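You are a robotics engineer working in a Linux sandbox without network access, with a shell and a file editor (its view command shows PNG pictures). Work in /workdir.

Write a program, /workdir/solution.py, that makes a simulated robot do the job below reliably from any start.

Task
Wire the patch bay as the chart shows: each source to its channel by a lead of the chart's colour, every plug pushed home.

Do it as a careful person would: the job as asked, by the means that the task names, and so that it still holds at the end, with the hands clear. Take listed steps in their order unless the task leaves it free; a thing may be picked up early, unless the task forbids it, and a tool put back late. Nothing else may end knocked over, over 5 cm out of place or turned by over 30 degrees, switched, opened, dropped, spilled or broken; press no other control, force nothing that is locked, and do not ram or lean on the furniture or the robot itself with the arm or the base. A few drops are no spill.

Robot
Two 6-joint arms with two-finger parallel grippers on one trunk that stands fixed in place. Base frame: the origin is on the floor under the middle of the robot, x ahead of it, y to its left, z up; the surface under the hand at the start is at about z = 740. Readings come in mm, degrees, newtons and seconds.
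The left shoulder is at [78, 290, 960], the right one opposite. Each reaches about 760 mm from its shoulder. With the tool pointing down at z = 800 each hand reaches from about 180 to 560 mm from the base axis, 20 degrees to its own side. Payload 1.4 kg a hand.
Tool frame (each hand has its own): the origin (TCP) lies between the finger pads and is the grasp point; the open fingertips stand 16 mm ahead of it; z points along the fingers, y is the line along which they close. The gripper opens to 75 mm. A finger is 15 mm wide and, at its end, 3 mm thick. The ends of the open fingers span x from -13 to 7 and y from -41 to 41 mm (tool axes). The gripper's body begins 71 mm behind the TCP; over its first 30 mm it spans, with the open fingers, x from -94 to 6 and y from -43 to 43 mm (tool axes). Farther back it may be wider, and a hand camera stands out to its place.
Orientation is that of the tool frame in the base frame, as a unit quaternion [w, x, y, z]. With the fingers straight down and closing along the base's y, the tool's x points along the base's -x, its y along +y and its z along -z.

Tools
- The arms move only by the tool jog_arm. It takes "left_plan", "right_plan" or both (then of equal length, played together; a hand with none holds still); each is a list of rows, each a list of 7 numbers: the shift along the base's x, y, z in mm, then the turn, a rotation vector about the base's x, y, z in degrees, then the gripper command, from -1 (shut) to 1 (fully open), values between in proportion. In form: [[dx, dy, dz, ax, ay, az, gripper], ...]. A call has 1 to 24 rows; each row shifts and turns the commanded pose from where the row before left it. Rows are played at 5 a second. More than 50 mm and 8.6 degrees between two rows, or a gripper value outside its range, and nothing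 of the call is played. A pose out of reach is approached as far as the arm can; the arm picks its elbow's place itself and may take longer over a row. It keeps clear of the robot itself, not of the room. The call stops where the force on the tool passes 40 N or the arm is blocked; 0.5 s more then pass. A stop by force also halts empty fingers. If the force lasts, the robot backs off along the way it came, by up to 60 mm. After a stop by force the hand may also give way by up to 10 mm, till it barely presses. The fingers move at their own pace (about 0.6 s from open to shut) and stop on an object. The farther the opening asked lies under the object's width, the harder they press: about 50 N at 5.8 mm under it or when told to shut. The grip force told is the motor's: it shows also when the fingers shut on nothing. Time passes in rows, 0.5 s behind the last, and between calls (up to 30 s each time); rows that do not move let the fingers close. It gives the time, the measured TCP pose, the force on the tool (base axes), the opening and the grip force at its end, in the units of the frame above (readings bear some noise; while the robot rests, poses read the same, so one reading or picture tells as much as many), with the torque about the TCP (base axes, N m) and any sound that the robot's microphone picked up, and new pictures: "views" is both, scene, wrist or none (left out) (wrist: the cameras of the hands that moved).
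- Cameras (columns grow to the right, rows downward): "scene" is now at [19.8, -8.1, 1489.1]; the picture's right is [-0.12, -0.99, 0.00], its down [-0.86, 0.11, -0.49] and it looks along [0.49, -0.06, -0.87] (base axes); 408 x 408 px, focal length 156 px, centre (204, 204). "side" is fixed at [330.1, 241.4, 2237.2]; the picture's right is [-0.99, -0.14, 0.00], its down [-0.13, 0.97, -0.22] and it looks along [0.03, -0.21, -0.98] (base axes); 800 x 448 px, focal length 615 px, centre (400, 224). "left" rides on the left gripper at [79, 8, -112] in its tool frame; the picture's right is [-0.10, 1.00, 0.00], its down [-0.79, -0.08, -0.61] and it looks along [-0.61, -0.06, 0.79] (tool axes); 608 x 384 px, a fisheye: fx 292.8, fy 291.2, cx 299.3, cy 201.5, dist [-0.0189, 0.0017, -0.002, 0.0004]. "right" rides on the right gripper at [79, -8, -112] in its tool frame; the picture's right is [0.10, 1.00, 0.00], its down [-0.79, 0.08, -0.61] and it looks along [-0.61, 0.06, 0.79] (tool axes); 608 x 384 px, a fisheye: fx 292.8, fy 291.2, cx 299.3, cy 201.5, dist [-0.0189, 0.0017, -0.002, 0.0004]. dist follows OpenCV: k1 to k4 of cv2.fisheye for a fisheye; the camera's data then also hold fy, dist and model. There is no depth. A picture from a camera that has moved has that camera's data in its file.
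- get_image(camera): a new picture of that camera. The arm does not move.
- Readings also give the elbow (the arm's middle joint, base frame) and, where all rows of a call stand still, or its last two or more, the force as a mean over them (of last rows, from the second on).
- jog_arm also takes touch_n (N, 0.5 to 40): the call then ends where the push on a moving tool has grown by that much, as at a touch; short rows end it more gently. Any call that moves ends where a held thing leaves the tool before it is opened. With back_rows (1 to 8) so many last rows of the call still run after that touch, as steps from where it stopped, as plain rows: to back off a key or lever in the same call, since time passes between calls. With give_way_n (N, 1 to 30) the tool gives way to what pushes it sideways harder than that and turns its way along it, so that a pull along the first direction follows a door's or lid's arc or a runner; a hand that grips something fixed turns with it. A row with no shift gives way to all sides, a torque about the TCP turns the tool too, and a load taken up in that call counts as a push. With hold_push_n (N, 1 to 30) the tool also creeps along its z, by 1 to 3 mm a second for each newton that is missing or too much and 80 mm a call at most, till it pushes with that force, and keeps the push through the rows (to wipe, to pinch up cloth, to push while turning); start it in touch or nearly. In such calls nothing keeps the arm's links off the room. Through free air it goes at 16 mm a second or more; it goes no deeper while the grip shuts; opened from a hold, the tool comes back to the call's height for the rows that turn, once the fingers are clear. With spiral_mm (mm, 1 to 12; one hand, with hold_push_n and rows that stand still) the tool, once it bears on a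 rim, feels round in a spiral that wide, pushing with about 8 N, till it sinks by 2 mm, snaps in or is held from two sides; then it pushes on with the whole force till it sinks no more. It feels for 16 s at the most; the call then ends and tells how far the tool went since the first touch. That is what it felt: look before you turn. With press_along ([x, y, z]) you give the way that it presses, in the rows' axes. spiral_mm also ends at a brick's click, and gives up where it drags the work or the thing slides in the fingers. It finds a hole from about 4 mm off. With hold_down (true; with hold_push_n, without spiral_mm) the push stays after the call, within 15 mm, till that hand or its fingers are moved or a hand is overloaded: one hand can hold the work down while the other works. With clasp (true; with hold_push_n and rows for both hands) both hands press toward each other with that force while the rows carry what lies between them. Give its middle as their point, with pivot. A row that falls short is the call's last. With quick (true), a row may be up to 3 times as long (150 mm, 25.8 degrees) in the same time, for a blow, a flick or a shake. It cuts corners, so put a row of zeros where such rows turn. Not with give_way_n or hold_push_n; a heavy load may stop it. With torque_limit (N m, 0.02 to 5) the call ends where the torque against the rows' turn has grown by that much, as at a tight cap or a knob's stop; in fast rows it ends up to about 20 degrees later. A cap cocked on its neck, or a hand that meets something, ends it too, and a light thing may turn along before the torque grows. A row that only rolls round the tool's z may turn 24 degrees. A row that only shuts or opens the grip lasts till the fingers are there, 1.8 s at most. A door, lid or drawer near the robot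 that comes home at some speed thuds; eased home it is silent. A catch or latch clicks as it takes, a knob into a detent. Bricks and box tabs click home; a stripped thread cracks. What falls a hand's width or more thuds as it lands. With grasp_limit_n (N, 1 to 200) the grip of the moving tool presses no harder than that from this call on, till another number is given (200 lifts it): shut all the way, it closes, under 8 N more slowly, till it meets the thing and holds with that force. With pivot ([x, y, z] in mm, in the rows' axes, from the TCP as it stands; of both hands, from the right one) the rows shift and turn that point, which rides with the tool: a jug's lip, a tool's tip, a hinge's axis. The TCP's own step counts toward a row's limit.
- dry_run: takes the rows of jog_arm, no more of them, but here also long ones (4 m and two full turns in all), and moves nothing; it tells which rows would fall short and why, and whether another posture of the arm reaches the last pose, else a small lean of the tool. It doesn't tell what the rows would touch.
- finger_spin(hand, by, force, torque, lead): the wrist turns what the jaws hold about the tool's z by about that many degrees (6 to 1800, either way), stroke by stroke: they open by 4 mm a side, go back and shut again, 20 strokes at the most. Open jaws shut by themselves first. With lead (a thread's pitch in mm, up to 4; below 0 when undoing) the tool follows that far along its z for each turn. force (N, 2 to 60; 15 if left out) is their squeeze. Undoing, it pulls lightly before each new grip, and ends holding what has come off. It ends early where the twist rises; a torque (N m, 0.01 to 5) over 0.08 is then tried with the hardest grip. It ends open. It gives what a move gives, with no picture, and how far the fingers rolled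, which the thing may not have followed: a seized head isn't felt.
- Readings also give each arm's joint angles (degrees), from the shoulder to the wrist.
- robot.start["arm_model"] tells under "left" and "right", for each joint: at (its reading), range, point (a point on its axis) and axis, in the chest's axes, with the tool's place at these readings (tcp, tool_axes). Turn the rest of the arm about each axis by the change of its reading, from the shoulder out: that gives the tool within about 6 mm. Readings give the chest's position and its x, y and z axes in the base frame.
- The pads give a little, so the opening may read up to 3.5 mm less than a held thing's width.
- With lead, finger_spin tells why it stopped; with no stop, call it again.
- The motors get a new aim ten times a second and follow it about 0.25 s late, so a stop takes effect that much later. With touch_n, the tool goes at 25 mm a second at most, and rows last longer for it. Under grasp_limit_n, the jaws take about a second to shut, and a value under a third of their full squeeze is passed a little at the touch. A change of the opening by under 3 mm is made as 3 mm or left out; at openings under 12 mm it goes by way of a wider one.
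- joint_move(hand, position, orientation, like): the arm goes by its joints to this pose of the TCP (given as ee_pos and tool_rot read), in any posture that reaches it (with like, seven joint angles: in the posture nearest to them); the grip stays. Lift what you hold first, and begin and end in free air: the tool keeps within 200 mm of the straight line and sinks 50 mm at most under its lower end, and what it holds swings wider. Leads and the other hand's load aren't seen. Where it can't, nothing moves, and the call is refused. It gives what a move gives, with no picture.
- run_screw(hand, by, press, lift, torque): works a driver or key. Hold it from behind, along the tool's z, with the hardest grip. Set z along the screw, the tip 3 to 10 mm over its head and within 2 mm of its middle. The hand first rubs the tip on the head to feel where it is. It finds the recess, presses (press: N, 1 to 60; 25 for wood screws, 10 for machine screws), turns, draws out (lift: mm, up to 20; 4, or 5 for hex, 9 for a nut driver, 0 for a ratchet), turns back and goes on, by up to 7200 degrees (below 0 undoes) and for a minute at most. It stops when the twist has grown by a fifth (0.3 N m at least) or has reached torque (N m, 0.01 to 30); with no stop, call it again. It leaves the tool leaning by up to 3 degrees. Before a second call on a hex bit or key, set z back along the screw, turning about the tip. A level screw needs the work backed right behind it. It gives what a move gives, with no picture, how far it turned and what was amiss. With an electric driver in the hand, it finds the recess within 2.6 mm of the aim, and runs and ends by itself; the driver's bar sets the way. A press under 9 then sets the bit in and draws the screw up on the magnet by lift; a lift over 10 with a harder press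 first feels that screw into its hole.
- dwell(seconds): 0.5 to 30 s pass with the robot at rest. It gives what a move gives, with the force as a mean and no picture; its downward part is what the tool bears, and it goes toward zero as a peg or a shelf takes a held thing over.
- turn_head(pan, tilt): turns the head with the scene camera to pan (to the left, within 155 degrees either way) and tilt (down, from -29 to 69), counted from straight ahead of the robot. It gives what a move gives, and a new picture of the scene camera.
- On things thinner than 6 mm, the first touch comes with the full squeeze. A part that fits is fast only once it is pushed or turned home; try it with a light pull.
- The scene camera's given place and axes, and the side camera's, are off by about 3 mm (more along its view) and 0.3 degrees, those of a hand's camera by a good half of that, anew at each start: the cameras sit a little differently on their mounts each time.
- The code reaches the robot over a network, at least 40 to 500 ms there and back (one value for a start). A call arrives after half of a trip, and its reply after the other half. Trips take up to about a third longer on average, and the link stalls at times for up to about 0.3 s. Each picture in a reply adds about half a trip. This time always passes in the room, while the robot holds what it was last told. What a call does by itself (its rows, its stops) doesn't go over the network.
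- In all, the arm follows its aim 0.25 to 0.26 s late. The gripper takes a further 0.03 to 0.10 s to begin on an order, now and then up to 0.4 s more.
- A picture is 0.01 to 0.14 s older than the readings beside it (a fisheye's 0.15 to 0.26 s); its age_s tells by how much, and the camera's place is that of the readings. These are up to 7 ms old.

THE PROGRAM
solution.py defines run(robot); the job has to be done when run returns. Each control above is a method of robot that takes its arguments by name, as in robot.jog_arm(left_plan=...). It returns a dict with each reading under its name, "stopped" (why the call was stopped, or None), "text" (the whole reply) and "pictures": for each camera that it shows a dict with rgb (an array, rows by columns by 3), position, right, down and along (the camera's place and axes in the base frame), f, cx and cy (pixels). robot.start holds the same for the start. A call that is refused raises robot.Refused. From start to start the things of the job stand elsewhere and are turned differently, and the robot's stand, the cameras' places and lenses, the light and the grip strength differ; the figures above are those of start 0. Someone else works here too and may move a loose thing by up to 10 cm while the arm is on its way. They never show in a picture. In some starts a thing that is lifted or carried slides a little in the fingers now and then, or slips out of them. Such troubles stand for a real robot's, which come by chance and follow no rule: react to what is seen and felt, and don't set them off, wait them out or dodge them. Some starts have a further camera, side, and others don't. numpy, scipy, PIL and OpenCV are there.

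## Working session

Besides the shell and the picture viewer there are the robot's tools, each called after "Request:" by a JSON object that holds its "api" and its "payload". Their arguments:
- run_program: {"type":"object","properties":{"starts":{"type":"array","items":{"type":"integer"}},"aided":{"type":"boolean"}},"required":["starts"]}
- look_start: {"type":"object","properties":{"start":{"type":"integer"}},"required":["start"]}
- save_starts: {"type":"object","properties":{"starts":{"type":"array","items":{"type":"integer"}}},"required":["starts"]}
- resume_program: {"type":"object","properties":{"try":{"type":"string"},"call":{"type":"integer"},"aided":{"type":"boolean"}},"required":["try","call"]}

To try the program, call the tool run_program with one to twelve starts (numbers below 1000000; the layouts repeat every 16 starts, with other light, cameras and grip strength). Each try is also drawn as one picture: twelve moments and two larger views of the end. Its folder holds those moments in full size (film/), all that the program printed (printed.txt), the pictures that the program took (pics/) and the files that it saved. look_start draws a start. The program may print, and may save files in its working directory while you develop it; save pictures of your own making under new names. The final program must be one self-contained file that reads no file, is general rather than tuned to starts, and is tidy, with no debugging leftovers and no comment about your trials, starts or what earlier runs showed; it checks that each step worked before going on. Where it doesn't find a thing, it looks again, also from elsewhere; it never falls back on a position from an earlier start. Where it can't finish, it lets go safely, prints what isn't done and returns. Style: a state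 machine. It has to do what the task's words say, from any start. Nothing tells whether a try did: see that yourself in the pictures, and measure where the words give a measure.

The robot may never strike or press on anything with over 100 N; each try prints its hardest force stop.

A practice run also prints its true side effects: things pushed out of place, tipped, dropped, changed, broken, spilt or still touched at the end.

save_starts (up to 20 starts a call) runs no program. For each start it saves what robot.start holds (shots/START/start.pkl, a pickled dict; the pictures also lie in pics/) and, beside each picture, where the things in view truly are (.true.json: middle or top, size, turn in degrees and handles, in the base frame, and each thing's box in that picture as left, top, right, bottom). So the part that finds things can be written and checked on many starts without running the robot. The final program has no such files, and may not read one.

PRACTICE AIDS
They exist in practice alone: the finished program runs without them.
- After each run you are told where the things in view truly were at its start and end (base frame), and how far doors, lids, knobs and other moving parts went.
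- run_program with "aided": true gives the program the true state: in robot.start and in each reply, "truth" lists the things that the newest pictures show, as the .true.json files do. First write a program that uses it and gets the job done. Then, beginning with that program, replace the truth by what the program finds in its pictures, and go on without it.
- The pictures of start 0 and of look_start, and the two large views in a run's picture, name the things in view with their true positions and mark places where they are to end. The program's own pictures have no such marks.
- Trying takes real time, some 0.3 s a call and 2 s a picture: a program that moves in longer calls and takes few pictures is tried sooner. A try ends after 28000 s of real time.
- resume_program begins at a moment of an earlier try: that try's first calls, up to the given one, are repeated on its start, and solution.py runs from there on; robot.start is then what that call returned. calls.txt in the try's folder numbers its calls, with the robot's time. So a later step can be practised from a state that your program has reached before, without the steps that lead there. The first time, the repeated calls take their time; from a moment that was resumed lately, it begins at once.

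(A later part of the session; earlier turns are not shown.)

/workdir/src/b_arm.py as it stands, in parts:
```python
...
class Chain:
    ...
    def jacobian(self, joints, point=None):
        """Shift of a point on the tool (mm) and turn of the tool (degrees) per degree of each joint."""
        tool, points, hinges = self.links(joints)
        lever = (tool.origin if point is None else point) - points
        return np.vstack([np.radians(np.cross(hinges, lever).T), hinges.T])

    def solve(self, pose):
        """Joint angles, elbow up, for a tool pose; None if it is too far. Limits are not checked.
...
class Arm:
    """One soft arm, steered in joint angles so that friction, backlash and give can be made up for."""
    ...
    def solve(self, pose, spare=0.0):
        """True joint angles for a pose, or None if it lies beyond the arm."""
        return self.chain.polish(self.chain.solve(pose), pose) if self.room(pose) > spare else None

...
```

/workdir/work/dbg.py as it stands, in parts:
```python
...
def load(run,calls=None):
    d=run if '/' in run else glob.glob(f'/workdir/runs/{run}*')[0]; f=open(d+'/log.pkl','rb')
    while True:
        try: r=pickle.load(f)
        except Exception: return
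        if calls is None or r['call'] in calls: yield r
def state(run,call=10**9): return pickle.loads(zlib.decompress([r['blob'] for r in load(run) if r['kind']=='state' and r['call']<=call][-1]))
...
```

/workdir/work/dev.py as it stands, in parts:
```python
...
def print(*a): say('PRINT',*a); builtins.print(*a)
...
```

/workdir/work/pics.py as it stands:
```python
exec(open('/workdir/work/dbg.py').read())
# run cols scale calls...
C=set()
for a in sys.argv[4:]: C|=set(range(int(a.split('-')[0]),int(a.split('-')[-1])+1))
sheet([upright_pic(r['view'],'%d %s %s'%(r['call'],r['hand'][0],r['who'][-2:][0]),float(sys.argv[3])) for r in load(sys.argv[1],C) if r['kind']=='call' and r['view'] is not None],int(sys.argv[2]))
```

```bash
cd /workdir && grep -v RECOVER runs/016_start0/out.txt | uniq | sed -n 121,260p | sed 's/_run_code\///; s/_run_module_as_main\///; s/enter_state\///' | cut -c1-170
```

```text
[77 235s]   l enter/relax [ 412.9 -144.4  793.2] [-2.6 42.6 -1.8] lag [-0.1 -0.  -0.1  0.3  0.1 -0.1] F [0.5, 0.3, 0.6] w 12.4   
[78 238s]   l enter/settle [ 406.8 -138.4  793.8] [-1.5 42.  -2.2] lag [-0.7  0.8 -1.6  2.3  0.1 -1.1] F [-4.08, 5.87, 1.24] w 12.4 PIC  
[78 238s] TIP 14 [-3.  -4.9  3. ] held [ 0.2 -1.7 -1. ] pitch -0.3 yaw -0.1 q 0.69 dir [-0.4 -0.7] bay [473.3 -93.1 794.5] -1.4
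[79 240s]   l enter/settle [ 405.9 -139.6  790.2] [-1.6 42.9 -1.6] lag [-0.8  0.9 -2.3  3.  -0.  -1.1] F [-4.18, 6.83, 0.83] w 12.4 PIC  
[79 240s] TIP 14 [-4.1 -6.   0.1] held [-0.2 -1.7 -1. ] pitch -0.3 yaw -0.1 q 0.68 dir [-0.5  0.6] bay [473.3 -93.  794.6] -1.4
[80 243s]   l enter/settle [ 406.9 -137.7  788.3] [-1.3 42.8 -1.3] lag [-0.7  0.7 -2.   2.5 -0.1 -1.3] F [-4.38, 6.61, 1.05] w 12.4 PIC  
[80 243s] TIP 14 [-4.3 -4.3 -2. ] held [-1.  -1.7 -0.8] pitch -0.4 yaw -0.2 q 0.70 dir [-0.6  0.1] bay [473.4 -92.3 795. ] -1.1
[81 246s]   l enter/settle [ 406.3 -140.9  790.2] [-1.6 42.7 -2. ] lag [-0.7  0.9 -2.1  2.8  0.2 -1.1] F [-4.25, 6.39, 1.17] w 12.4 PIC  
[81 246s] TIP 14 [-3.1 -6.4  0.4] held [-0.5 -1.7 -0.9] pitch -0.4 yaw -0.0 q 0.69 dir [-0.1  0.5] bay [472.5 -93.8 793.8] -1.5
[82 249s]   l enter/settle [ 404.  -141.1  788.5] [-2.1 42.3 -1.7] lag [-0.8  0.9 -2.2  2.7  0.2 -1.1] F [-4.59, 6.79, 1.06] w 12.4 PIC  
[82 249s] TIP 14 [-6.2 -6.8 -1.6] held [-1.  -1.7 -0.9] pitch -0.2 yaw 0.3 q 0.70 dir [-0.4  0.2] bay [472.8 -93.8 793.8] -1.6
[83 251s]   l enter [ 415.1 -141.   788.1] [-1.9 42.4 -1.6] lag [-0.8  0.8 -2.1  2.6  0.1 -1.3] F [-5.2, 6.8, 0.9] w 12.4   
[84 253s]   l enter/press [ 415.1 -136.   786.9] [-2.2 41.3 -0.1] lag [-2.9  0.9 -2.9 -4.3  3.7 -1. ] F [-13.02, 8.96, 2.75] w 12.4 PIC  
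[84 253s] TIP 14 [ 4.7 -7.8 -2.1] held [-0.8 -1.7 -0.8] pitch -0.3 yaw -0.3 q 0.71 dir [-2.4 -0.9] bay [472.8 -88.  792.5] -1.1
[85 255s]   l enter/relax [ 412.4 -139.2  785.7] [-3.1 41.2  0.3] lag [-0.4 -0.3  0.5 -0.3  0.3 -0.2] F [0.1, -1.6, 2.5] w 12.4   
[86 256s]   l enter/relax [ 412.6 -143.6  787.1] [-3.5 41.6 -0.7] lag [-0.2  0.1 -0.3  0.4  0.3 -0.1] F [0.3, 0.8, 0.7] w 12.4   
[87 258s]   l enter/settle [ 406.4 -134.6  789. ] [-0.9 42.  -1.6] lag [-0.8  0.7 -2.   2.7 -0.  -1.4] F [-4.45, 6.61, 1.14] w 12.4 PIC  
[87 258s] TIP 14 [-3.7 -0.6 -2.5] held [ 0.4 -1.6 -1.2] pitch -0.9 yaw -0.1 q 0.70 dir [ 0.4 -1.9] bay [473.5 -92.4 794.6] -1.2
[88 261s]   l enter/settle [ 405.  -139.7  792. ] [-1.5 42.9 -1.6] lag [-0.8  0.6 -1.6  2.1  0.2 -1.2] F [-3.83, 6.05, 0.63] w 12.4 PIC  
[88 261s] TIP 14 [-3.  -5.4  1.6] held [ 1.1 -1.6 -1.4] pitch -0.9 yaw -0.1 q 0.67 dir [-0.4  0.2] bay [472.8 -93.6 793.9] -1.4
[89 264s]   l enter/settle [ 404.4 -139.4  792.7] [-1.4 43.4 -1.2] lag [-0.9  0.5 -1.9  2.4 -0.2 -1.3] F [-3.73, 5.81, 0.64] w 12.4 PIC  
[89 264s] TIP 14 [-5.4 -6.3  1.7] held [ 0.7 -1.6 -1.3] pitch -0.9 yaw 0.1 q 0.69 dir [-0.3 -0. ] bay [473.8 -92.  795.4] -1.1
[90 267s]   l enter/settle [ 405.9 -138.8  792.1] [-1.5 43.5 -1.5] lag [-0.9  0.3 -2.2  2.5 -0.  -1.2] F [-3.45, 5.57, 0.68] w 12.4 PIC  
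[90 267s] TIP 14 [-2.6 -5.3  1.7] held [ 1.4 -1.7 -1.4] pitch -0.7 yaw -0.2 q 0.68 dir [-0.6  0.9] bay [473.5 -92.9 794.8] -1.3
[91 270s]   l enter/settle [ 406.6 -140.7  795.9] [-1.1 43.9 -1.7] lag [-0.9  0.3 -1.8  2.4 -0.2 -1.4] F [-3.63, 6.03, 0.48] w 12.4 PIC  
[91 270s] TIP 14 [-3.5 -7.6  5.5] held [ 0.3 -1.6 -1.1] pitch -0.9 yaw -0.1 q 0.67 dir [0.1 0.8] bay [473.9 -92.1 795.4] -1.2
[92 272s]   l enter [ 415.4 -140.2  797.9] [-1.  44.  -2.1] lag [-0.8  0.8 -2.4  2.9 -0.1 -1.4] F [-4.5, 6.7, 0.5] w 12.4   
[93 274s]   l enter/press [ 414.8 -136.3  796.9] [-1.5 42.6 -0.9] lag [-3.1  0.5 -3.1 -4.1  3.7 -1.1] F [-13.26, 9.0, 2.06] w 12.4 PIC  
[93 274s] TIP 14 [ 7.  -7.7  8.3] held [ 1.4 -1.8 -1.5] pitch -0.7 yaw -0.3 q 0.70 dir [-1.1  0.6] bay [472.6 -88.2 792.5] -1.2
[94 276s]   l enter/relax [ 412.7 -143.   794.1] [-2.8 43.1 -1.7] lag [-0.5 -0.1 -0.7  1.1  0.4 -0.1] F [-0.1, 0.5, 0.4] w 12.4   
[95 277s]   l enter/relax [ 412.4 -142.2  794.4] [-1.8 43.3 -1.9] lag [-0.2 -0.  -0.   0.  -0.  -0.4] F [0.5, -0.8, 1.2] w 12.4   
[96 279s]   l enter/settle [ 405.6 -135.6  787.3] [-0.8 42.7 -1.7] lag [-0.9  0.2 -1.6  2.3 -0.1 -1.4] F [-3.48, 5.83, 0.41] w 12.4 PIC  
[96 279s] TIP 14 [-4.8 -1.5 -4.1] held [-0.1 -1.5 -1. ] pitch -1.6 yaw 0.1 q 0.68 dir [ 0.9 -2.4] bay [473.6 -92.3 794.8] -1.3
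[97 282s]   l enter/settle [ 407.3 -139.9  789.7] [-1.3 44.8 -1.6] lag [-1.   0.2 -1.6  2.4 -0.2 -1.3] F [-3.65, 6.05, 0.27] w 12.4 PIC  
[97 282s] TIP 14 [-2.6 -7.  -0.1] held [ 0.1 -1.6 -1.1] pitch -1.6 yaw -0.0 q 0.67 dir [-0.4  1.2] bay [473.6 -91.8 795.4] -1.1
[98 285s]   l enter/settle [ 407.4 -138.4  789. ] [-1.2 44.5 -1.7] lag [-0.8  0.4 -1.9  2.5 -0.1 -1.3] F [-3.91, 5.68, 0.69] w 12.4 PIC  
[98 285s] TIP 14 [-1.  -5.  -1.1] held [ 1.3 -1.7 -1.4] pitch -1.3 yaw -0.2 q 0.68 dir [-0.2  1.4] bay [473.3 -92.3 795.2] -1.2
[99 288s]   l enter/settle [ 406.8 -141.1  791.9] [-0.9 44.7 -2. ] lag [-0.9  0.5 -1.9  2.6 -0.2 -1.5] F [-4.18, 6.5, 0.91] w 12.4 PIC  
[99 288s] TIP 14 [-3.5 -7.7  1.6] held [-0.2 -1.5 -1.1] pitch -1.7 yaw -0.1 q 0.67 dir [0.4 0.8] bay [473.7 -91.8 795.6] -1.1
[100 291s]   l enter/settle [ 407.5 -137.9  788.3] [-0.9 44.8 -1.5] lag [-0.9  0.5 -2.3  2.6 -0.2 -1.5] F [-3.04, 5.45, 0.86] w 12.4 PIC  
[100 291s] TIP 14 [-2.8 -4.6 -1.8] held [ 0.1 -1.6 -1.1] pitch -1.5 yaw -0.1 q 0.68 dir [0.  1.1] bay [473.9 -91.7 795.8] -1.1
[101 293s]   l enter [ 415.3 -140.2  791.2] [-1.1 44.8 -2.1] lag [-0.9  0.8 -2.2  2.8 -0.1 -1.5] F [-4.0, 7.0, 1.8] w 12.4   
[102 295s]   l enter/press [ 414.7 -135.6  789.5] [-1.4 43.6 -0.7] lag [-3.1  0.5 -3.3 -4.   3.3 -1.3] F [-11.77, 7.02, 2.17] w 12.4 PIC  
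[102 295s] TIP 14 [ 5.3 -6.7  1.5] held [-0.3 -1.6 -1. ] pitch -1.6 yaw -0.2 q 0.68 dir [-0.8  0.7] bay [472.7 -87.9 792.7] -1.1
[103 297s]   l enter/relax [ 413.3 -141.8  787.9] [-2.7 44.1 -1.3] lag [-0.4 -0.1 -0.3  0.7  0.4 -0.1] F [-0.9, -1.7, 1.4] w 12.4   
[104 298s]   l enter/relax [ 411.6 -141.6  787.3] [-2.1 44.  -1.4] lag [-0.2 -0.1 -0.   0.   0.1 -0.2] F [-0.6, 0.3, 2.0] w 12.4   
[105 300s]   l enter/settle [ 407.7 -133.8  791.9] [-0.9 44.  -1.9] lag [-0.9  0.6 -1.8  2.5 -0.2 -1.3] F [-3.76, 5.66, 0.93] w 12.4 PIC  
[105 300s] TIP 14 [-3.4 -0.1  0.4] held [-0.8 -1.5 -0.9] pitch -3.1 yaw 0.4 q 0.68 dir [ 1.1 -2.7] bay [473.7 -91.9 795.4] -1.2
[106 303s]   l enter/settle [ 406.4 -137.   788.6] [-2.1 45.5 -1.9] lag [-0.8  0.6 -2.3  2.9  0.2 -1.1] F [-3.84, 5.07, 0.64] w 12.4 PIC  
[106 303s] TIP 14 [-2.2 -2.9 -0.7] held [ 0.3 -1.6 -1.1] pitch -2.9 yaw 0.6 q 0.68 dir [-0.2  0.8] bay [472.8 -93.3 794.3] -1.4
[107 306s]   l enter/settle [ 404.1 -138.6  789. ] [-2.3 45.2 -2. ] lag [-0.9  0.7 -2.4  3.   0.1 -1.4] F [-4.06, 5.79, 0.75] w 12.4 PIC  
[107 306s] TIP 14 [-5.4 -5.3 -0.9] held [-0.5 -1.4 -1. ] pitch -3.2 yaw 0.4 q 0.69 dir [-0.8 -0.2] bay [472.9 -92.8 794.6] -1.4
[108 309s]   l enter/settle [ 406.4 -139.3  790.5] [-2.1 45.4 -2.2] lag [-0.8  0.5 -1.6  2.4  0.2 -1.5] F [-3.88, 6.38, 0.81] w 12.4 PIC  
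[108 309s] TIP 14 [-3.6 -5.5  1.5] held [-1.1 -1.4 -0.9] pitch -3.3 yaw 0.2 q 0.69 dir [-0.8  0.4] bay [473.  -93.2 793.7] -1.4
[109 312s]   l enter/settle [ 405.  -138.6  789.7] [-2.  45.4 -2. ] lag [-0.9  0.7 -2.3  2.9  0.1 -1.4] F [-4.37, 6.75, 0.94] w 12.4 PIC  
[109 312s] TIP 14 [-4.  -4.5  0.2] held [-0.4 -1.4 -1. ] pitch -3.2 yaw 0.5 q 0.70 dir [-0.1  0.3] bay [472.6 -93.2 794.2] -1.4
[110 314s]   l enter [ 415.  -138.4  791.4] [-1.8 45.8 -2.1] lag [-0.9  1.  -2.6  3.2 -0.  -1.4] F [-5.1, 7.1, 0.1] w 12.4   
[111 316s]   l enter/press [ 414.4 -133.3  788.7] [-2.  44.6 -0.6] lag [-3.1  0.8 -3.1 -4.   3.6 -1.3] F [-13.42, 8.85, 2.48] w 12.4 PIC  
[111 316s] TIP 14 [ 5.3 -4.6  1.1] held [-0.2 -1.5 -1.1] pitch -2.9 yaw 0.5 q 0.69 dir [-0.9  0.4] bay [472.5 -87.8 792.4] -1.1
[112 318s]   l enter/relax [ 412.8 -139.6  788.5] [-3.2 45.  -1.2] lag [-0.4 -0.  -0.2  0.4  0.5 -0.1] F [0.3, -1.7, 1.5] w 12.4   
[113 318s]   l enter/relax [ 412.8 -140.3  788.8] [-3.  45.5 -1.4] lag [-0.2  0.  -0.2  0.4  0.  -0.1] F [-0.3, -0.8, 0.8] w 12.4   
[114 321s]   l enter/settle [ 405.  -136.9  788. ] [-1.5 44.8 -1.8] lag [-1.   0.9 -2.2  2.8  0.  -1.5] F [-3.81, 6.59, 1.27] w 12.4 PIC  
[114 321s] TIP 14 [-4.9 -2.6 -3.2] held [-0.4 -1.4 -1. ] pitch -4.0 yaw 0.4 q 0.68 dir [ 0.3 -2.5] bay [473.2 -92.8 794.7] -1.3
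[115 324s]   l enter/settle [ 406.9 -140.5  788.9] [-1.6 46.5 -1.4] lag [-0.8  0.7 -1.9  2.4 -0.1 -1.4] F [-4.27, 6.75, 1.0] w 12.4 PIC  
[115 324s] TIP 14 [-3.1 -6.8 -0.8] held [-0.9 -1.5 -0.8] pitch -4.0 yaw 0.3 q 0.67 dir [-0.1  0.4] bay [473.1 -92.4 795.3] -1.2
[116 327s]   l enter/settle [ 406.5 -143.4  790.8] [-1.7 46.9 -1.9] lag [-0.9  0.7 -2.2  2.9 -0.1 -1.3] F [-3.56, 6.16, 1.06] w 12.4 PIC  
[116 327s] TIP 14 [-3.4 -9.7  1.3] held [-0.8 -1.4 -1. ] pitch -4.3 yaw 0.5 q 0.68 dir [0.1 0.5] bay [473.1 -92.3 794.9] -1.2
[117 330s]   l enter/settle [ 406.8 -140.7  789.1] [-1.8 47.1 -1.4] lag [-0.9  0.7 -2.4  2.8 -0.1 -1.2] F [-3.77, 5.42, 0.73] w 12.4 PIC  
[117 330s] TIP 14 [-3.5 -7.5 -0.4] held [-0.8 -1.5 -0.9] pitch -4.1 yaw 0.3 q 0.67 dir [-0.5  0.9] bay [473.5 -92.2 795.5] -1.2
[118 333s]   l enter/settle [ 407.5 -143.5  792. ] [-1.6 47.  -2. ] lag [-1.   0.6 -1.6  2.3 -0.  -1.5] F [-3.95, 6.73, 1.1] w 12.4 PIC  
[118 333s] TIP 14 [ -1.8 -10.1   2.8] held [-0.6 -1.5 -1. ] pitch -4.2 yaw 0.3 q 0.69 dir [-0.3  1. ] bay [472.7 -92.4 794.8] -1.1
[119 334s]   l enter [ 414.5 -142.9  792.2] [-1.7 47.1 -2. ] lag [-0.9  0.8 -2.1  2.7 -0.  -1.2] F [-3.2, 5.4, 0.4] w 12.4   
[120 336s]   l enter/press [ 414.1 -137.9  790.1] [-2.1 46.  -0.3] lag [-3.2  0.6 -3.1 -3.8  3.3 -1. ] F [-13.3, 9.09, 2.31] w 12.4 PIC  
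[120 336s] TIP 14 [ 4.8 -9.3  3. ] held [-0.7 -1.6 -0.9] pitch -4.0 yaw 0.2 q 0.69 dir [-1.4  0.8] bay [472.5 -87.9 792.5] -1.1
[121 338s]   l enter/relax [ 411.9 -144.2  788.5] [-3.9 46.5 -0.6] lag [-0.5 -0.1 -0.5  1.   0.5  0. ] F [0.5, -0.5, 1.7] w 12.4   
[122 339s]   l enter/relax [ 411.6 -145.1  788.9] [-3.3 46.7 -1.2] lag [-0.2  0.  -0.2  0.3  0.1 -0.1] F [0.3, -1.0, 2.4] w 12.4   
[122 339s] PRINT ENTER: the plug didn't find channel 6
[122 339s] STATE recover_state
[123 341s]   l recover_state/relax [ 412.4 -146.   788.3] [-4.  47.6 -1. ] lag [-0.1  0.1 -0.8  1.7 -0.   0.1] F [0.2, 0.1, 0.3] w 12.4   
[124 342s]   l recover_state/relax [ 412.2 -149.3  786.6] [-3.3 48.  -2.3] lag [-0.2 -0.2 -0.2  1.1 -0.1 -0.1] F [1.2, -1.6, 0.7] w 12.4   
[125 345s]   l recover_state/move [ 374.2 -156.6  823.2] [-2.9 47.4 -4.4] lag [-0.2 -2.5 -2.2  2.7  1.2 -0.1] F [0.3, 0.7, -3.2] w 12.4   
[126 346s]   l recover_state/move [ 377.6 -129.2  875.7] [-3.3 46.  -0.8] lag [-0.9 -1.8 -2.6  2.8 -0.1 -1.5] F [-0.09, 0.09, -2.45] w 12.4 PIC  
[126 346s] STATE enter_state
[127 349s]   l enter/move [ 389.6 -143.2  789.7] [ 1.1 46.5 -4.5] lag [-1.   0.7 -0.3  0.9  1.2 -0.3] F [-1.2, 0.9, 1.5] w 12.4   
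[128 352s]   l enter/settle [ 407.  -139.   791.7] [-0.8 47.  -1.6] lag [-1.   0.9 -2.4  3.  -0.2 -1.3] F [-4.02, 6.31, 1.16] w 12.4 PIC  
[128 352s] TIP 14 [-3.6 -4.9  1.7] held [-1.  -1.4 -0.9] pitch -4.3 yaw 0.5 q 0.68 dir [1.3 0.1] bay [473.5 -91.8 795.8] -1.1
[129 355s]   l enter/settle [ 408.2 -138.   789.5] [-1.6 47.1 -1.6] lag [-0.9  0.7 -1.7  2.4 -0.  -1.4] F [-3.95, 6.36, 1.03] w 12.4 PIC  
[129 355s] TIP 14 [-1.8 -4.1  0.7] held [-0.9 -1.5 -0.8] pitch -4.2 yaw 0.3 q 0.68 dir [0.  1.1] bay [473.2 -92.6 794.9] -1.3
[130 358s]   l enter/settle [ 405.5 -140.5  789.9] [-1.8 46.8 -1.8] lag [-1.   0.7 -2.   2.6  0.  -1.4] F [-4.28, 6.47, 0.86] w 12.4 PIC  
[130 358s] TIP 14 [-5.1 -6.6  0.2] held [-1.6 -1.3 -0.8] pitch -4.6 yaw 0.5 q 0.68 dir [ 0.1 -0. ] bay [473.2 -92.7 794.9] -1.4
[131 361s]   l enter/settle [ 406.4 -137.2  787.5] [-1.9 47.3 -1.1] lag [-1.1  0.6 -2.4  2.7 -0.2 -1.3] F [-3.39, 5.18, 1.02] w 12.4 PIC  
[131 361s] TIP 14 [-3.4 -3.9 -2.5] held [-0.1 -1.4 -1.1] pitch -4.3 yaw 0.6 q 0.68 dir [-0.3  0.8] bay [473.5 -91.9 796. ] -1.1
[132 363s]   l enter/settle [ 406.1 -137.9  789.2] [-1.8 47.2 -1.6] lag [-1.   0.6 -2.3  2.9 -0.1 -1.3] F [-3.56, 5.53, 0.44] w 12.4 PIC  
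[132 363s] TIP 14 [-4.4 -4.5 -0.4] held [-1.2 -1.3 -0.9] pitch -4.4 yaw 0.6 q 0.68 dir [-0.1  0.6] bay [473.2 -92.  795.5] -1.2
[133 365s]   l enter [ 414.4 -139.   791.3] [-2.1 47.  -2. ] lag [-1.   1.  -2.6  2.9  0.1 -1.3] F [-4.6, 6.9, 0.3] w 12.4   
[134 367s]   l enter/press [ 414.5 -133.7  789.5] [-2.2 46.2 -0.5] lag [-3.3  0.7 -3.4 -3.6  3.2 -1.2] F [-13.46, 9.33, 2.78] w 12.4 PIC  
[134 367s] TIP 14 [ 5.  -5.   2.3] held [-0.5 -1.5 -1. ] pitch -4.1 yaw 0.5 q 0.67 dir [-1.1  0.8] bay [472.9 -87.8 792.8] -1.1
[135 369s]   l enter/relax [ 412.2 -140.4  788.3] [-3.3 46.7 -1.3] lag [-0.5 -0.  -0.5  0.9  0.4 -0.1] F [-0.1, -2.3, 1.2] w 12.4   
[136 370s]   l enter/relax [ 412.2 -140.8  788.2] [-3.3 47.1 -1.3] lag [-0.2 -0.  -0.2  0.5  0.  -0.1] F [1.0, -1.6, 1.2] w 12.4   
[137 372s]   l enter/settle [ 407.5 -133.6  788.6] [-1.5 46.8 -1.5] lag [-1.   0.8 -2.5  3.2 -0.3 -1.1] F [-3.56, 5.94, 0.76] w 12.4 PIC  
[137 372s] TIP 14 [-3.5 -0.4 -2.1] held [-0.8 -1.3 -0.9] pitch -4.8 yaw 0.7 q 0.67 dir [ 0.4 -1.2] bay [473.9 -91.4 796.1] -1.1
[138 375s]   l enter/settle [ 406.6 -136.9  789.7] [-2.1 47.8 -1.3] lag [-1.   0.9 -2.4  2.7 -0.1 -1.1] F [-4.13, 6.24, 1.32] w 12.4 PIC  
[138 375s] TIP 14 [-3.5 -4.   0.4] held [-0.6 -1.4 -1. ] pitch -4.7 yaw 0.6 q 0.68 dir [-0.5  0.9] bay [473.6 -91.9 795.6] -1.2
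[139 378s]   l enter/settle [ 406.4 -137.2  788.3] [-1.9 47.8 -1.3] lag [-1.1  0.8 -2.5  3.1 -0.2 -1.1] F [-3.88, 6.06, 1.0] w 12.4 PIC  
[139 378s] TIP 14 [-4.1 -4.4 -1. ] held [-0.8 -1.4 -0.9] pitch -4.8 yaw 0.6 q 0.67 dir [-0.4  0.8] bay [473.6 -91.5 795.7] -1.1
[140 381s]   l enter/settle [ 407.1 -138.5  789.2] [-1.8 47.9 -1.7] lag [-1.   0.8 -2.3  3.  -0.1 -1.2] F [-4.07, 6.36, 1.07] w 12.4 PIC  
[140 381s] TIP 14 [-3.1 -5.2  0.1] held [-1.  -1.3 -0.9] pitch -4.8 yaw 0.5 q 0.67 dir [-0.3  1.1] bay [473.3 -92.  795.5] -1.1
[141 384s]   l enter/settle [ 406.8 -139.5  789.1] [-2.  47.5 -2. ] lag [-0.9  0.8 -2.3  3.1  0.1 -1.2] F [-4.04, 6.35, 1.04] w 12.4 PIC  
[141 384s] TIP 14 [-2.7 -5.2  0.4] held [-0.9 -1.4 -0.9] pitch -4.8 yaw 0.6 q 0.67 dir [-0.   0.8] bay [472.8 -93.2 794.3] -1.4
[142 386s]   l enter [ 414.1 -140.3  789.5] [-2.  47.4 -2.2] lag [-1.   0.9 -2.3  3.1  0.1 -1.4] F [-4.5, 6.9, 1.2] w 12.4   
[143 388s]   l enter/press [ 414.  -134.7  787.7] [-2.1 46.6 -0.6] lag [-3.2  1.  -3.4 -3.6  3.4 -1.2] F [-13.99, 8.51, 3.07] w 12.4 PIC  
[143 388s] TIP 14 [ 4.5 -5.6  0.6] held [-1.1 -1.4 -0.9] pitch -4.7 yaw 0.7 q 0.68 dir [-0.7  0.6] bay [472.5 -87.9 792.5] -1.1
[144 390s]   l enter/relax [ 412.3 -141.2  786. ] [-3.1 47.2 -1.5] lag [-0.5 -0.1 -0.5  1.   0.3 -0.2] F [0.7, -1.3, 1.1] w 12.4   
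[145 390s]   l enter/relax [ 412.  -142.2  786.8] [-3.3 47.6 -1.5] lag [-0.2  0.1 -0.3  0.6  0.1 -0.1] F [1.2, -1.0, 0.8] w 12.4   
[146 393s]   l enter/settle [ 406.2 -134.1  789.9] [-1.8 47.1 -1.5] lag [-1.1  0.8 -2.4  3.1 -0.2 -1.2] F [-3.94, 5.72, 0.94] w 12.4 PIC  
[146 393s] TIP 14 [-4.  -1.6 -0.2] held [-0.4 -1.5 -0.9] pitch -4.9 yaw 0.5 q 0.70 dir [-0.5 -0.6] bay [473.4 -91.5 795.8] -1.0
[147 396s]   l enter/settle [ 405.2 -138.3  790.4] [-1.8 47.9 -1.6] lag [-1.1  0.8 -2.5  3.1 -0.1 -1.2] F [-3.73, 5.7, 1.09] w 12.4 PIC  
[147 396s] TIP 14 [-5.  -4.9  1.2] held [-1.3 -1.5 -0.8] pitch -5.2 yaw 0.5 q 0.70 dir [-0.3  0.4] bay [473.  -92.3 795.2] -1.2
[148 399s]   l enter/settle [ 406.8 -137.3  790.4] [-1.9 48.2 -1.2] lag [-0.9  0.7 -2.5  3.1 -0.1 -1. ] F [-3.39, 5.67, 0.81] w 12.4 PIC  
[148 399s] TIP 14 [-3.5 -4.2  1.3] held [-0.9 -1.5 -0.8] pitch -5.1 yaw 0.5 q 0.70 dir [-0.5  1. ] bay [473.5 -92.1 795.6] -1.1
[149 402s]   l enter/settle [ 406.3 -139.6  791.9] [-2.1 47.9 -1.9] lag [-0.9  0.8 -2.4  3.2  0.  -1. ] F [-3.6, 5.91, 0.85] w 12.4 PIC  
[149 402s] TIP 14 [-3.8 -6.3  2.9] held [-1.4 -1.5 -0.8] pitch -5.3 yaw 0.4 q 0.71 dir [-0.5  0.5] bay [473.  -92.6 794.9] -1.4
[150 405s]   l enter/settle [ 407.6 -139.5  791.9] [-1.8 48.2 -1.7] lag [-0.9  0.7 -2.   2.9 -0.1 -1.2] F [-3.55, 5.7, 0.82] w 12.4 PIC  
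[150 405s] TIP 14 [-2.5 -6.2  3.1] held [-1.2 -1.5 -0.8] pitch -5.3 yaw 0.5 q 0.70 dir [-0.1  1.1] bay [473.1 -92.2 795.1] -1.3
[151 406s]   l enter [ 414.1 -140.6  792. ] [-1.9 48.2 -1.9] lag [-1.   0.7 -2.   2.9 -0.  -1.3] F [-3.9, 6.1, 1.3] w 12.4   
[152 408s]   l enter/press [ 414.1 -135.4  789.6] [-2.4 47.1 -0.4] lag [-3.1  0.9 -3.4 -3.4  3.3 -0.9] F [-13.64, 8.78, 3.08] w 12.4 PIC  
[152 408s] TIP 14 [ 5.2 -6.8  2.8] held [-0.4 -1.6 -1. ] pitch -5.0 yaw 0.5 q 0.70 dir [-1.3  1. ] bay [472.7 -88.  792.4] -1.2
[153 410s]   l enter/relax [ 412.4 -141.9  788.6] [-3.1 47.8 -1.2] lag [-0.5 -0.1 -0.3  0.7  0.2 -0.2] F [0.5, -2.1, 0.4] w 12.4   
[154 411s]   l enter/relax [ 411.8 -142.5  787.8] [-4.3 48.  -0.7] lag [-0.2  0.1 -0.6  1.1  0.2  0.1] F [-0.1, -0.8, 0.6] w 12.4   
[155 414s]   l enter/settle [ 406.3 -135.6  785.8] [-1.7 47.6 -1.6] lag [-1.1  0.6 -1.9  3.  -0.3 -1.1] F [-3.58, 6.26, 0.84] w 12.4 PIC  
[155 414s] TIP 14 [-2.8 -3.3 -4.3] held [ 0.4 -1.6 -1.1] pitch -5.2 yaw 0.4 q 0.70 dir [-0.5 -0.4] bay [473.4 -91.1 795.7] -1.0
[156 417s]   l enter/settle [ 405.5 -140.7  789.9] [-1.9 48.1 -2.1] lag [-1.   0.6 -1.8  2.5 -0.  -1.2] F [-4.05, 6.22, 1.17] w 12.4 PIC  
[156 417s] TIP 14 [-3.3 -7.2  0.8] held [-0.4 -1.6 -1. ] pitch -5.6 yaw 0.5 q 0.69 dir [0.  0.5] bay [472.9 -92.6 794.8] -1.4
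[157 420s]   l enter/settle [ 406.7 -140.4  788.6] [-2.  48.6 -1.7] lag [-1.   0.6 -1.9  2.8 -0.1 -1.1] F [-3.7, 6.58, 0.96] w 12.4 PIC  
[157 420s] TIP 14 [-3.6 -7.7 -0.6] held [-1.1 -1.5 -0.8] pitch -5.7 yaw 0.4 q 0.69 dir [-0.8  0.8] bay [473.3 -92.  795.5] -1.2
[158 422s]   l enter/settle [ 408.8 -140.7  790.3] [-1.8 48.8 -1.9] lag [-0.9  0.6 -1.7  2.6 -0.1 -1.1] F [-3.52, 6.7, 1.01] w 12.4 PIC  
[158 422s] TIP 14 [-0.4 -7.9  2.1] held [-0.7 -1.6 -0.9] pitch -5.5 yaw 0.1 q 0.70 dir [-0.7  1.9] bay [472.8 -92.1 795. ] -1.2
[159 425s]   l enter/settle [ 406.3 -139.6  788.5] [-1.6 48.1 -1.8] lag [-0.9  0.6 -1.8  2.5  0.  -1.2] F [-3.84, 6.47, 1.26] w 12.4 PIC  
[159 425s] TIP 14 [-4.1 -5.8 -0.6] held [-1.8 -1.5 -0.7] pitch -5.8 yaw 0.4 q 0.68 dir [0.1 0.2] bay [472.9 -92.5 794.8] -1.3
[160 427s]   l enter [ 413.8 -140.9  788.8] [-2.  47.9 -2.1] lag [-1.   0.9 -2.2  2.8  0.2 -1.1] F [-4.5, 6.3, 0.9] w 12.4   
```

```bash
cd /workdir && python3 work/pics.py 016_start0 3 0.75 67 69 70 72 73 75 78 80 83
```

```text
(no output)
```

View /workdir/work/m.png

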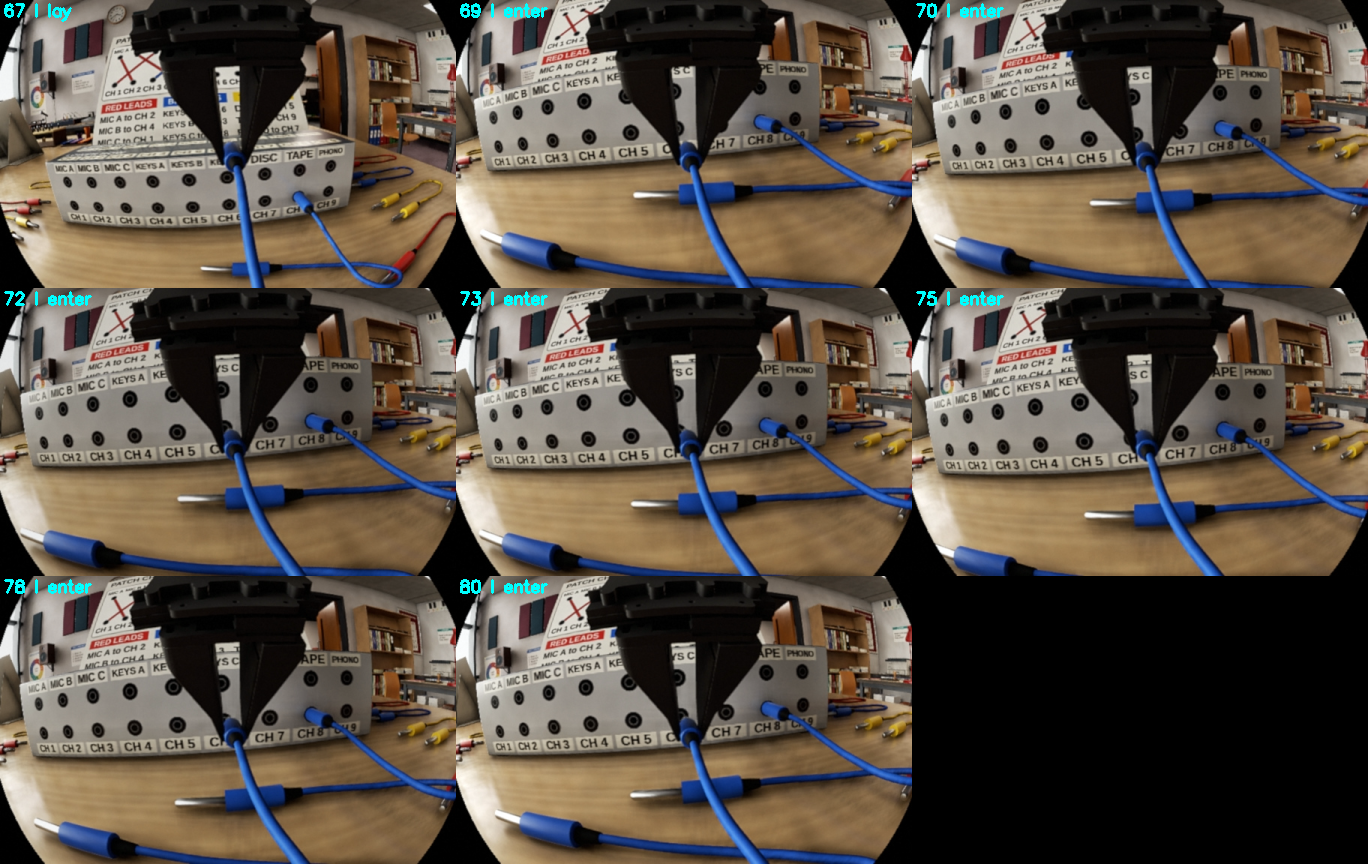

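```bash
cd /workdir && cat > work/t40.py <<'E'
exec(open('/workdir/work/dbg.py').read())
job=state('016_start0',70)
for a in job.arms: print(a.hand,'low',a.chain.low,'high',a.chain.high,'off',a.offsets,'\nlags',a.lags)
for r in load('016_start0',set(list(range(35,41))+list(range(66,80))+list(range(120,129)))):
    if r['kind']!='call': continue
    a=job.left if r['hand']=='left' else job.right
    lag=r['aim']-r['reading']; J=a.chain.jacobian(r['reading']); J[:3]=np.degrees(J[:3])/1000
    w=-np.linalg.solve(J.T,np.radians(lag)*Arm.STIFFNESS)
    print(r['call'],r['hand'][0],r['who'][-1],r['reading'],'lag',lag,'Fmodel',w[:3],'F',r['F'])
E
python3 work/t40.py; sed -n 67,72p runs/016_start0/calls.txt | cut -c1-400
```

```text
right low [-148.  -88.    2.  -88.    2. -118.] high [173. 118. 175.  88. 178. 118.] off [-0.02 -0.32  0.78  2.06  1.63  1.14] 
lags [[-0.6  -1.1  -1.18 -0.44 -0.6  -0.63]
 [ 0.41  1.09  0.32  0.77  1.17  0.61]]
left low [-148.  -88.    2.  -88.    2. -118.] high [173. 118. 175.  88. 178. 118.] off [-0.53 -0.03  0.7   1.51 -2.22  1.39] 
lags [[-0.48 -1.1  -0.88 -0.8  -0.64 -0.54]
 [ 0.48  1.1   0.46  0.8   0.52  0.54]]
35 r move [ 20.94  -7.07 141.03   4.75 105.67  18.85] lag [-0.83  0.89  0.29 -1.12  0.27  0.34] Fmodel [-5.19  2.74  4.98] F [-0.63, 0.78, 1.72]
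36 r move [ 18.83  14.28 148.91 -22.9  100.08  12.88] lag [-0.59  1.02  0.48 -1.72 -0.55 -0.64] Fmodel [-1.95  3.66  8.75] F [0.4, 1.4, 2.9]
37 r settle [ 17.61  16.83 145.68 -22.36  99.4   11.89] lag [-0.62  1.02 -1.31  1.04 -0.65 -0.66] Fmodel [-12.17  -0.24   3.89] F [-3.67, 0.24, 1.47]
38 r settle [ 18.41  16.94 144.65 -22.72 102.05  14.26] lag [-0.6   1.09 -1.18  0.77 -0.6  -0.63] Fmodel [-11.65  -0.45   4.5 ] F [-3.93, -0.01, 1.16]
39 r enter [ 17.49  18.36 142.52 -22.05 101.42  13.58] lag [-0.46  1.04 -1.18  0.7  -0.46 -0.57] Fmodel [-11.19  -1.     4.09] F [-3.7, -0.6, 1.9]
40 r press [ 16.85  19.63 140.7  -22.25 100.97  13.16] lag [-0.95  0.04 -2.66 -5.66  1.15 -0.64] Fmodel [-15.06   0.06   2.15] F [-6.2, 0.6, -1.11]
66 l move [ 26.84 -10.66 102.96  31.6   90.53  -1.78] lag [ 0.17  0.92 -1.71  0.06  0.46 -1.55] Fmodel [-10.37   5.87 -12.14] F [-0.62, 0.72, 0.69]
67 l move [ 61.8   44.87  70.13  37.25 126.23  49.58] lag [ 0.05  1.03 -2.76  3.04  1.43  0.26] Fmodel [-13.71  36.09 -10.09] F [-2.7, 7.42, -1.02]
68 l move [ 60.29  55.23  72.81  23.49 124.22  47.28] lag [-0.58  0.55 -0.13  1.01  0.08 -1.22] Fmodel [-3.83  3.72  0.78] F [-0.9, 0.3, 2.2]
69 l settle [ 58.85  57.07  69.6   25.23 123.44  45.68] lag [-0.74  0.8  -2.24  2.84  0.17 -1.33] Fmodel [-16.27  28.02  -1.87] F [-4.12, 6.9, 1.07]
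70 l settle [ 58.86  56.94  69.57  24.81 125.2   46.48] lag [-0.69  0.82 -2.1   2.85  0.08 -1.01] Fmodel [-15.3   27.01  -1.75] F [-3.96, 6.5, 0.82]
71 l settle [ 58.98  57.13  69.25  25.44 126.2   46.61] lag [-0.81  0.68 -1.88  2.36 -0.1  -1.44] Fmodel [-14.05  23.52  -1.61] F [-4.3, 7.1, 0.76]
72 l settle [ 58.78  57.04  69.09  24.45 126.33  46.31] lag [-0.74  0.5  -2.29  2.72 -0.03 -1.27] Fmodel [-15.62  27.2   -2.81] F [-3.59, 5.23, 0.48]
73 l settle [ 58.77  56.92  68.58  24.78 126.12  46.26] lag [-0.67  0.55 -2.04  2.5   0.22 -1.28] Fmodel [-14.39  25.02  -2.48] F [-3.99, 6.48, 0.34]
74 l enter [ 58.13  57.34  67.37  24.52 125.8   45.47] lag [-0.73  1.02 -2.5   3.13  0.21 -1.23] Fmodel [-19.13  33.24  -2.45] F [-5.2, 6.1, 0.4]
75 l press [ 57.83  57.63  66.52  25.39 126.02  44.96] lag [-2.9   0.72 -3.44 -3.95  3.6  -1.14] Fmodel [-27.3   33.87  -1.33] F [-12.86, 9.17, 1.76]
76 l relax [ 58.3   57.72  66.31  25.56 125.57  45.34] lag [-0.47 -0.09  0.21 -0.17  0.45 -0.37] Fmodel [ 0.31 -3.55  0.18] F [-1.5, -1.7, 1.0]
77 l relax [ 58.43  57.76  66.37  25.26 125.42  45.45] lag [-0.14 -0.04 -0.06  0.3   0.15 -0.11] Fmodel [-0.62  0.54 -0.31] F [0.5, 0.3, 0.6]
78 l settle [ 58.47  56.2   69.1   25.21 125.24  46.18] lag [-0.75  0.77 -1.61  2.34  0.06 -1.13] Fmodel [-13.02  21.29  -1.5 ] F [-4.08, 5.87, 1.24]
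79 l settle [ 58.95  56.81  69.1   24.56 126.25  46.09] lag [-0.8   0.9  -2.31  2.97 -0.02 -1.14] Fmodel [-16.91  29.76  -2.1 ] F [-4.18, 6.83, 0.83]
120 l press [ 58.97  56.96  70.28  20.04 129.52  43.64] lag [-3.19  0.65 -3.1  -3.78  3.32 -1.04] Fmodel [-24.17  27.93  -0.03] F [-13.3, 9.09, 2.31]
121 l relax [ 59.46  57.02  70.77  19.08 129.05  43.62] lag [-0.49 -0.06 -0.49  0.95  0.46  0.02] Fmodel [-3.4   4.82 -1.07] F [0.5, -0.5, 1.7]
122 l relax [ 59.61  56.97  70.94  18.77 128.92  43.75] lag [-0.15  0.04 -0.17  0.31  0.13 -0.13] Fmodel [-1.34  1.94 -0.2 ] F [0.3, -1.0, 2.4]
123 l relax [ 59.75  56.89  71.78  17.11 128.96  43.64] lag [-0.14  0.09 -0.84  1.66 -0.04  0.1 ] Fmodel [-4.68  9.95 -1.3 ] F [0.2, 0.1, 0.3]
124 l relax [ 59.92  57.07  72.01  16.04 129.05  43.78] lag [-0.17 -0.18 -0.23  1.07 -0.09 -0.13] Fmodel [-1.2   1.98 -1.16] F [1.2, -1.6, 0.7]
125 l move [ 63.72  50.12  75.68  21.16 130.7   49.5 ] lag [-0.18 -2.5  -2.17  2.75  1.2  -0.09] Fmodel [ -2.81  10.05 -10.85] F [0.3, 0.7, -3.2]
126 l move [ 61.93  43.02  74.89  31.18 129.35  45.72] lag [-0.88 -1.76 -2.58  2.83 -0.1  -1.5 ] Fmodel [ -8.34  15.31 -12.35] F [-0.09, 0.09, -2.45]
127 l move [ 61.54  54.25  75.9   18.91 130.92  51.37] lag [-1.02  0.66 -0.26  0.89  1.17 -0.34] Fmodel [-4.97  5.02  1.08] F [-1.2, 0.9, 1.5]
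128 l settle [ 59.89  55.78  72.6   19.87 129.77  45.98] lag [-1.05  0.86 -2.38  2.95 -0.21 -1.29] Fmodel [-16.3   28.66  -1.65] F [-4.02, 6.31, 1.16]
67 211.6 s jog_arm
68 214.4 s jog_arm
69 217.1 s jog_arm
70 220.0 s jog_arm
71 222.9 s jog_arm
72 225.8 s jog_arm
```

```bash
cd /workdir && for s in 0 3; do echo == $s; grep -v RECOVER runs/016_start$s/out.txt | uniq | grep -E "PRINT|MOVE|MATE|DEPTH|stopped" | grep -v "STATE" | cut -c1-200 | awk '!seen[$0]++' | head -70; done
```

```text
== 0
[23 84s] MOVE L8 right blue  from (-143,71,116) grip (42.0, 0, 0) cost 0.0 land (-125,103,88) cpu 1.2
[47 157s]   r _run_code/seat_state/seat/press [ 435.5 -219.5  785.4] [-2.1 38.4  0.1] lag [ -2.   -1.7  -7.9 -25.7   6.1  -0.4] F [-0.1, 2.1, -1.5] w 12.4 PIC stopped in row 11 (right hand): the arm w
[47 157s] PRINT SEAT: the right arm: stopped in row 11 (right hand): the arm was blocked; the commanded pose is now the measured one
[55 174s] DEPTH 16 30.710308091686954
[56 178s] MATE L8 True expected [-125.  103.] ['(-75,-56,84)']
[56 178s] MOVE L6 left blue  from (-158,286,-98) grip (42.0, 0, 0) cost 0.2 land (-125,191,88) cpu 0.8
[122 339s] PRINT ENTER: the plug didn't find channel 6
[181 473s] PRINT ENTER: the plug didn't find channel 6
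[196 520s] MOVE L6 left blue  from (-141,58,-109) grip (42.0, 0, 0) cost 0.0 land (-125,191,88) cpu 0.9
[262 680s] PRINT ENTER: the plug didn't find channel 6
[321 815s] PRINT ENTER: the plug didn't find channel 6
[337 867s] MOVE L1 left red  from (34,340,-90) grip (42.0, 0, 0) cost 0.0 land (-134,336,72) cpu 1.0
[400 1031s]   l _run_code/seat_state/seat/press [457.5  92.5 784.4] [-3.2 48.2 -4.4] lag [ -4.8  -2.4  -9.4 -20.4   9.9  -1.2] F [0.1, -1.1, -0.5] w 12.4 PIC stopped in row 11 (left hand): the arm was
[400 1031s] PRINT SEAT: the left arm: stopped in row 11 (left hand): the arm was blocked; the commanded pose is now the measured one
[408 1048s] DEPTH 9 31.255542637187943
[409 1052s] MATE L1 True expected [-135.  336.] ['(-109,233,71)']
[409 1052s] MOVE L2 right red  from (-172,-207,104) grip (42.0, 0, -20) cost 3.1 land (-135,-28,-72) cpu 0.9
[485 1244s] DEPTH 10 30.28123391096375
[487 1252s] MATE L2 True expected [-135.  -28.] ['(-142,-16,-61)']
[487 1252s] MOVE U1 left red  from (-142,-16,-61) grip (42.0, 0, 0) cost 0.0  cpu 0.7
[520 1340s]   l _run_code/seat_state/seat/press [464.2  90.9 821.3] [-2.4 39.4  1.9] lag [ -4.   -1.5  -6.5 -29.6   8.3  -0.7] F [-3.1, 1.2, -3.2] w 12.4 PIC stopped in row 10 (left hand): the arm was
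[520 1340s] PRINT SEAT: the left arm: stopped in row 10 (left hand): the arm was blocked; the commanded pose is now the measured one
[528 1357s] DEPTH 0 31.56400344619982
[528 1357s] MOVE L6 left blue  from (-138,73,-124) grip (42.0, 0, 20) cost 2.6 land (-135,51,60) cpu 0.7
[592 1521s] PRINT ENTER: the plug didn't find channel 6
[651 1667s] PRINT ENTER: the plug didn't find channel 6
[667 1712s] MOVE L6 right blue  from (-156,-232,-67) grip (42.0, 0, 0) cost 1.7 land (-135,51,60) cpu 0.7
[742 1901s] DEPTH 14 30.683048070471443
[743 1904s] MATE L6 True expected [-135.   51.] ['(-126,80,58)']
[743 1904s] MOVE U6 right blue  from (-75,-56,84) grip (42.0, 0, -20) cost 4.2  cpu 0.6
[810 2070s]   r _run_code/seat_state/seat/press [ 449.3 -131.3  820.3] [-2.8 46.2 -2.4] lag [ -5.   -1.2  -7.2 -24.8   8.1  -1.4] F [-1.3, 0.7, 2.4] w 12.4 PIC stopped in row 7 (right hand): the force
[810 2070s] PRINT SEAT: the right arm: stopped in row 7 (right hand): the force on the tool passed its limit at 40 N (the readings are from after the stop); the commanded pose is now the measured one
[818 2092s] DEPTH 5 30.236307464529432
[818 2092s] MOVE L4 right red  from (153,-325,88) grip (42.0, -7, -20) cost 1.6 land (-125,-191,-87) cpu 0.5
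[820 2099s] PRINT PICK: the red plug isn't where it was
[826 2111s] MOVE L4 right red  from (162,-320,86) grip (42.0, -14, -10) cost 2.4 land (-125,-191,-87) cpu 0.5
[892 2272s] PRINT ENTER: the plug didn't find channel 4
[951 2406s] PRINT ENTER: the plug didn't find channel 4
[965 2447s] MOVE L4 right red  from (-102,5,38) grip (42.0, 0, 0) cost 0.0 land (-125,-191,-87) cpu 0.5
[981 2492s] PRINT ENTER: the red plug doesn't show between the fingers
[990 2513s] PRINT ENTER: the red plug doesn't show between the fingers
[1004 2551s] MOVE L4 right red  from (-142,363,78) grip (42.0, 0, 0) cost 0.0 land (-125,-191,-87) cpu 0.5
[1007 2562s] PRINT PICK: the red plug isn't where it was
[1175 2806s] PRINT Not done: source 2 lacks its red plug; channel 4 lacks its red plug; source 3 lacks its red plug; source 4 lacks its blue plug; source 5 lacks its blue plug; channel 3 lacks its blu
== 3
[23 82s] MOVE L3 right blue  from (-112,88,83) grip (42.0, 0, 0) cost 0.0 land (-135,-7,-60) cpu 1.2
[52 160s] DEPTH 11 31.057998909333605
[53 164s] MATE L3 True expected [-135.   -7.] ['(-120,2,-101)']
[53 164s] MOVE L5 left yellow  from (-54,257,-97) grip (42.0, 0, 0) cost 0.0 land (-125,235,88) cpu 0.9
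[84 246s] DEPTH 13 29.735024373308534
[85 249s] MATE L5 True expected [-125.  235.] ['(-157,159,82)']
[85 249s] MOVE U5 left blue  from (-120,2,-101) grip (42.0, 0, 0) cost 3.0  cpu 0.8
[110 315s] DEPTH 4 30.861526249698215
[110 315s] MOVE L1 right red  from (-123,-161,79) grip (42.0, 0, 0) cost 0.0 land (-125,-59,-88) cpu 0.7
[144 406s] PRINT CHECK: the right arm can't reach [380. 153. 832.]
[357 694s] PRINT Not done: source 1 lacks its red plug; channel 2 lacks its red plug; source 2 lacks its red plug; channel 4 lacks its red plug; source 3 lacks its red plug; channel 1 lacks its red pl
```

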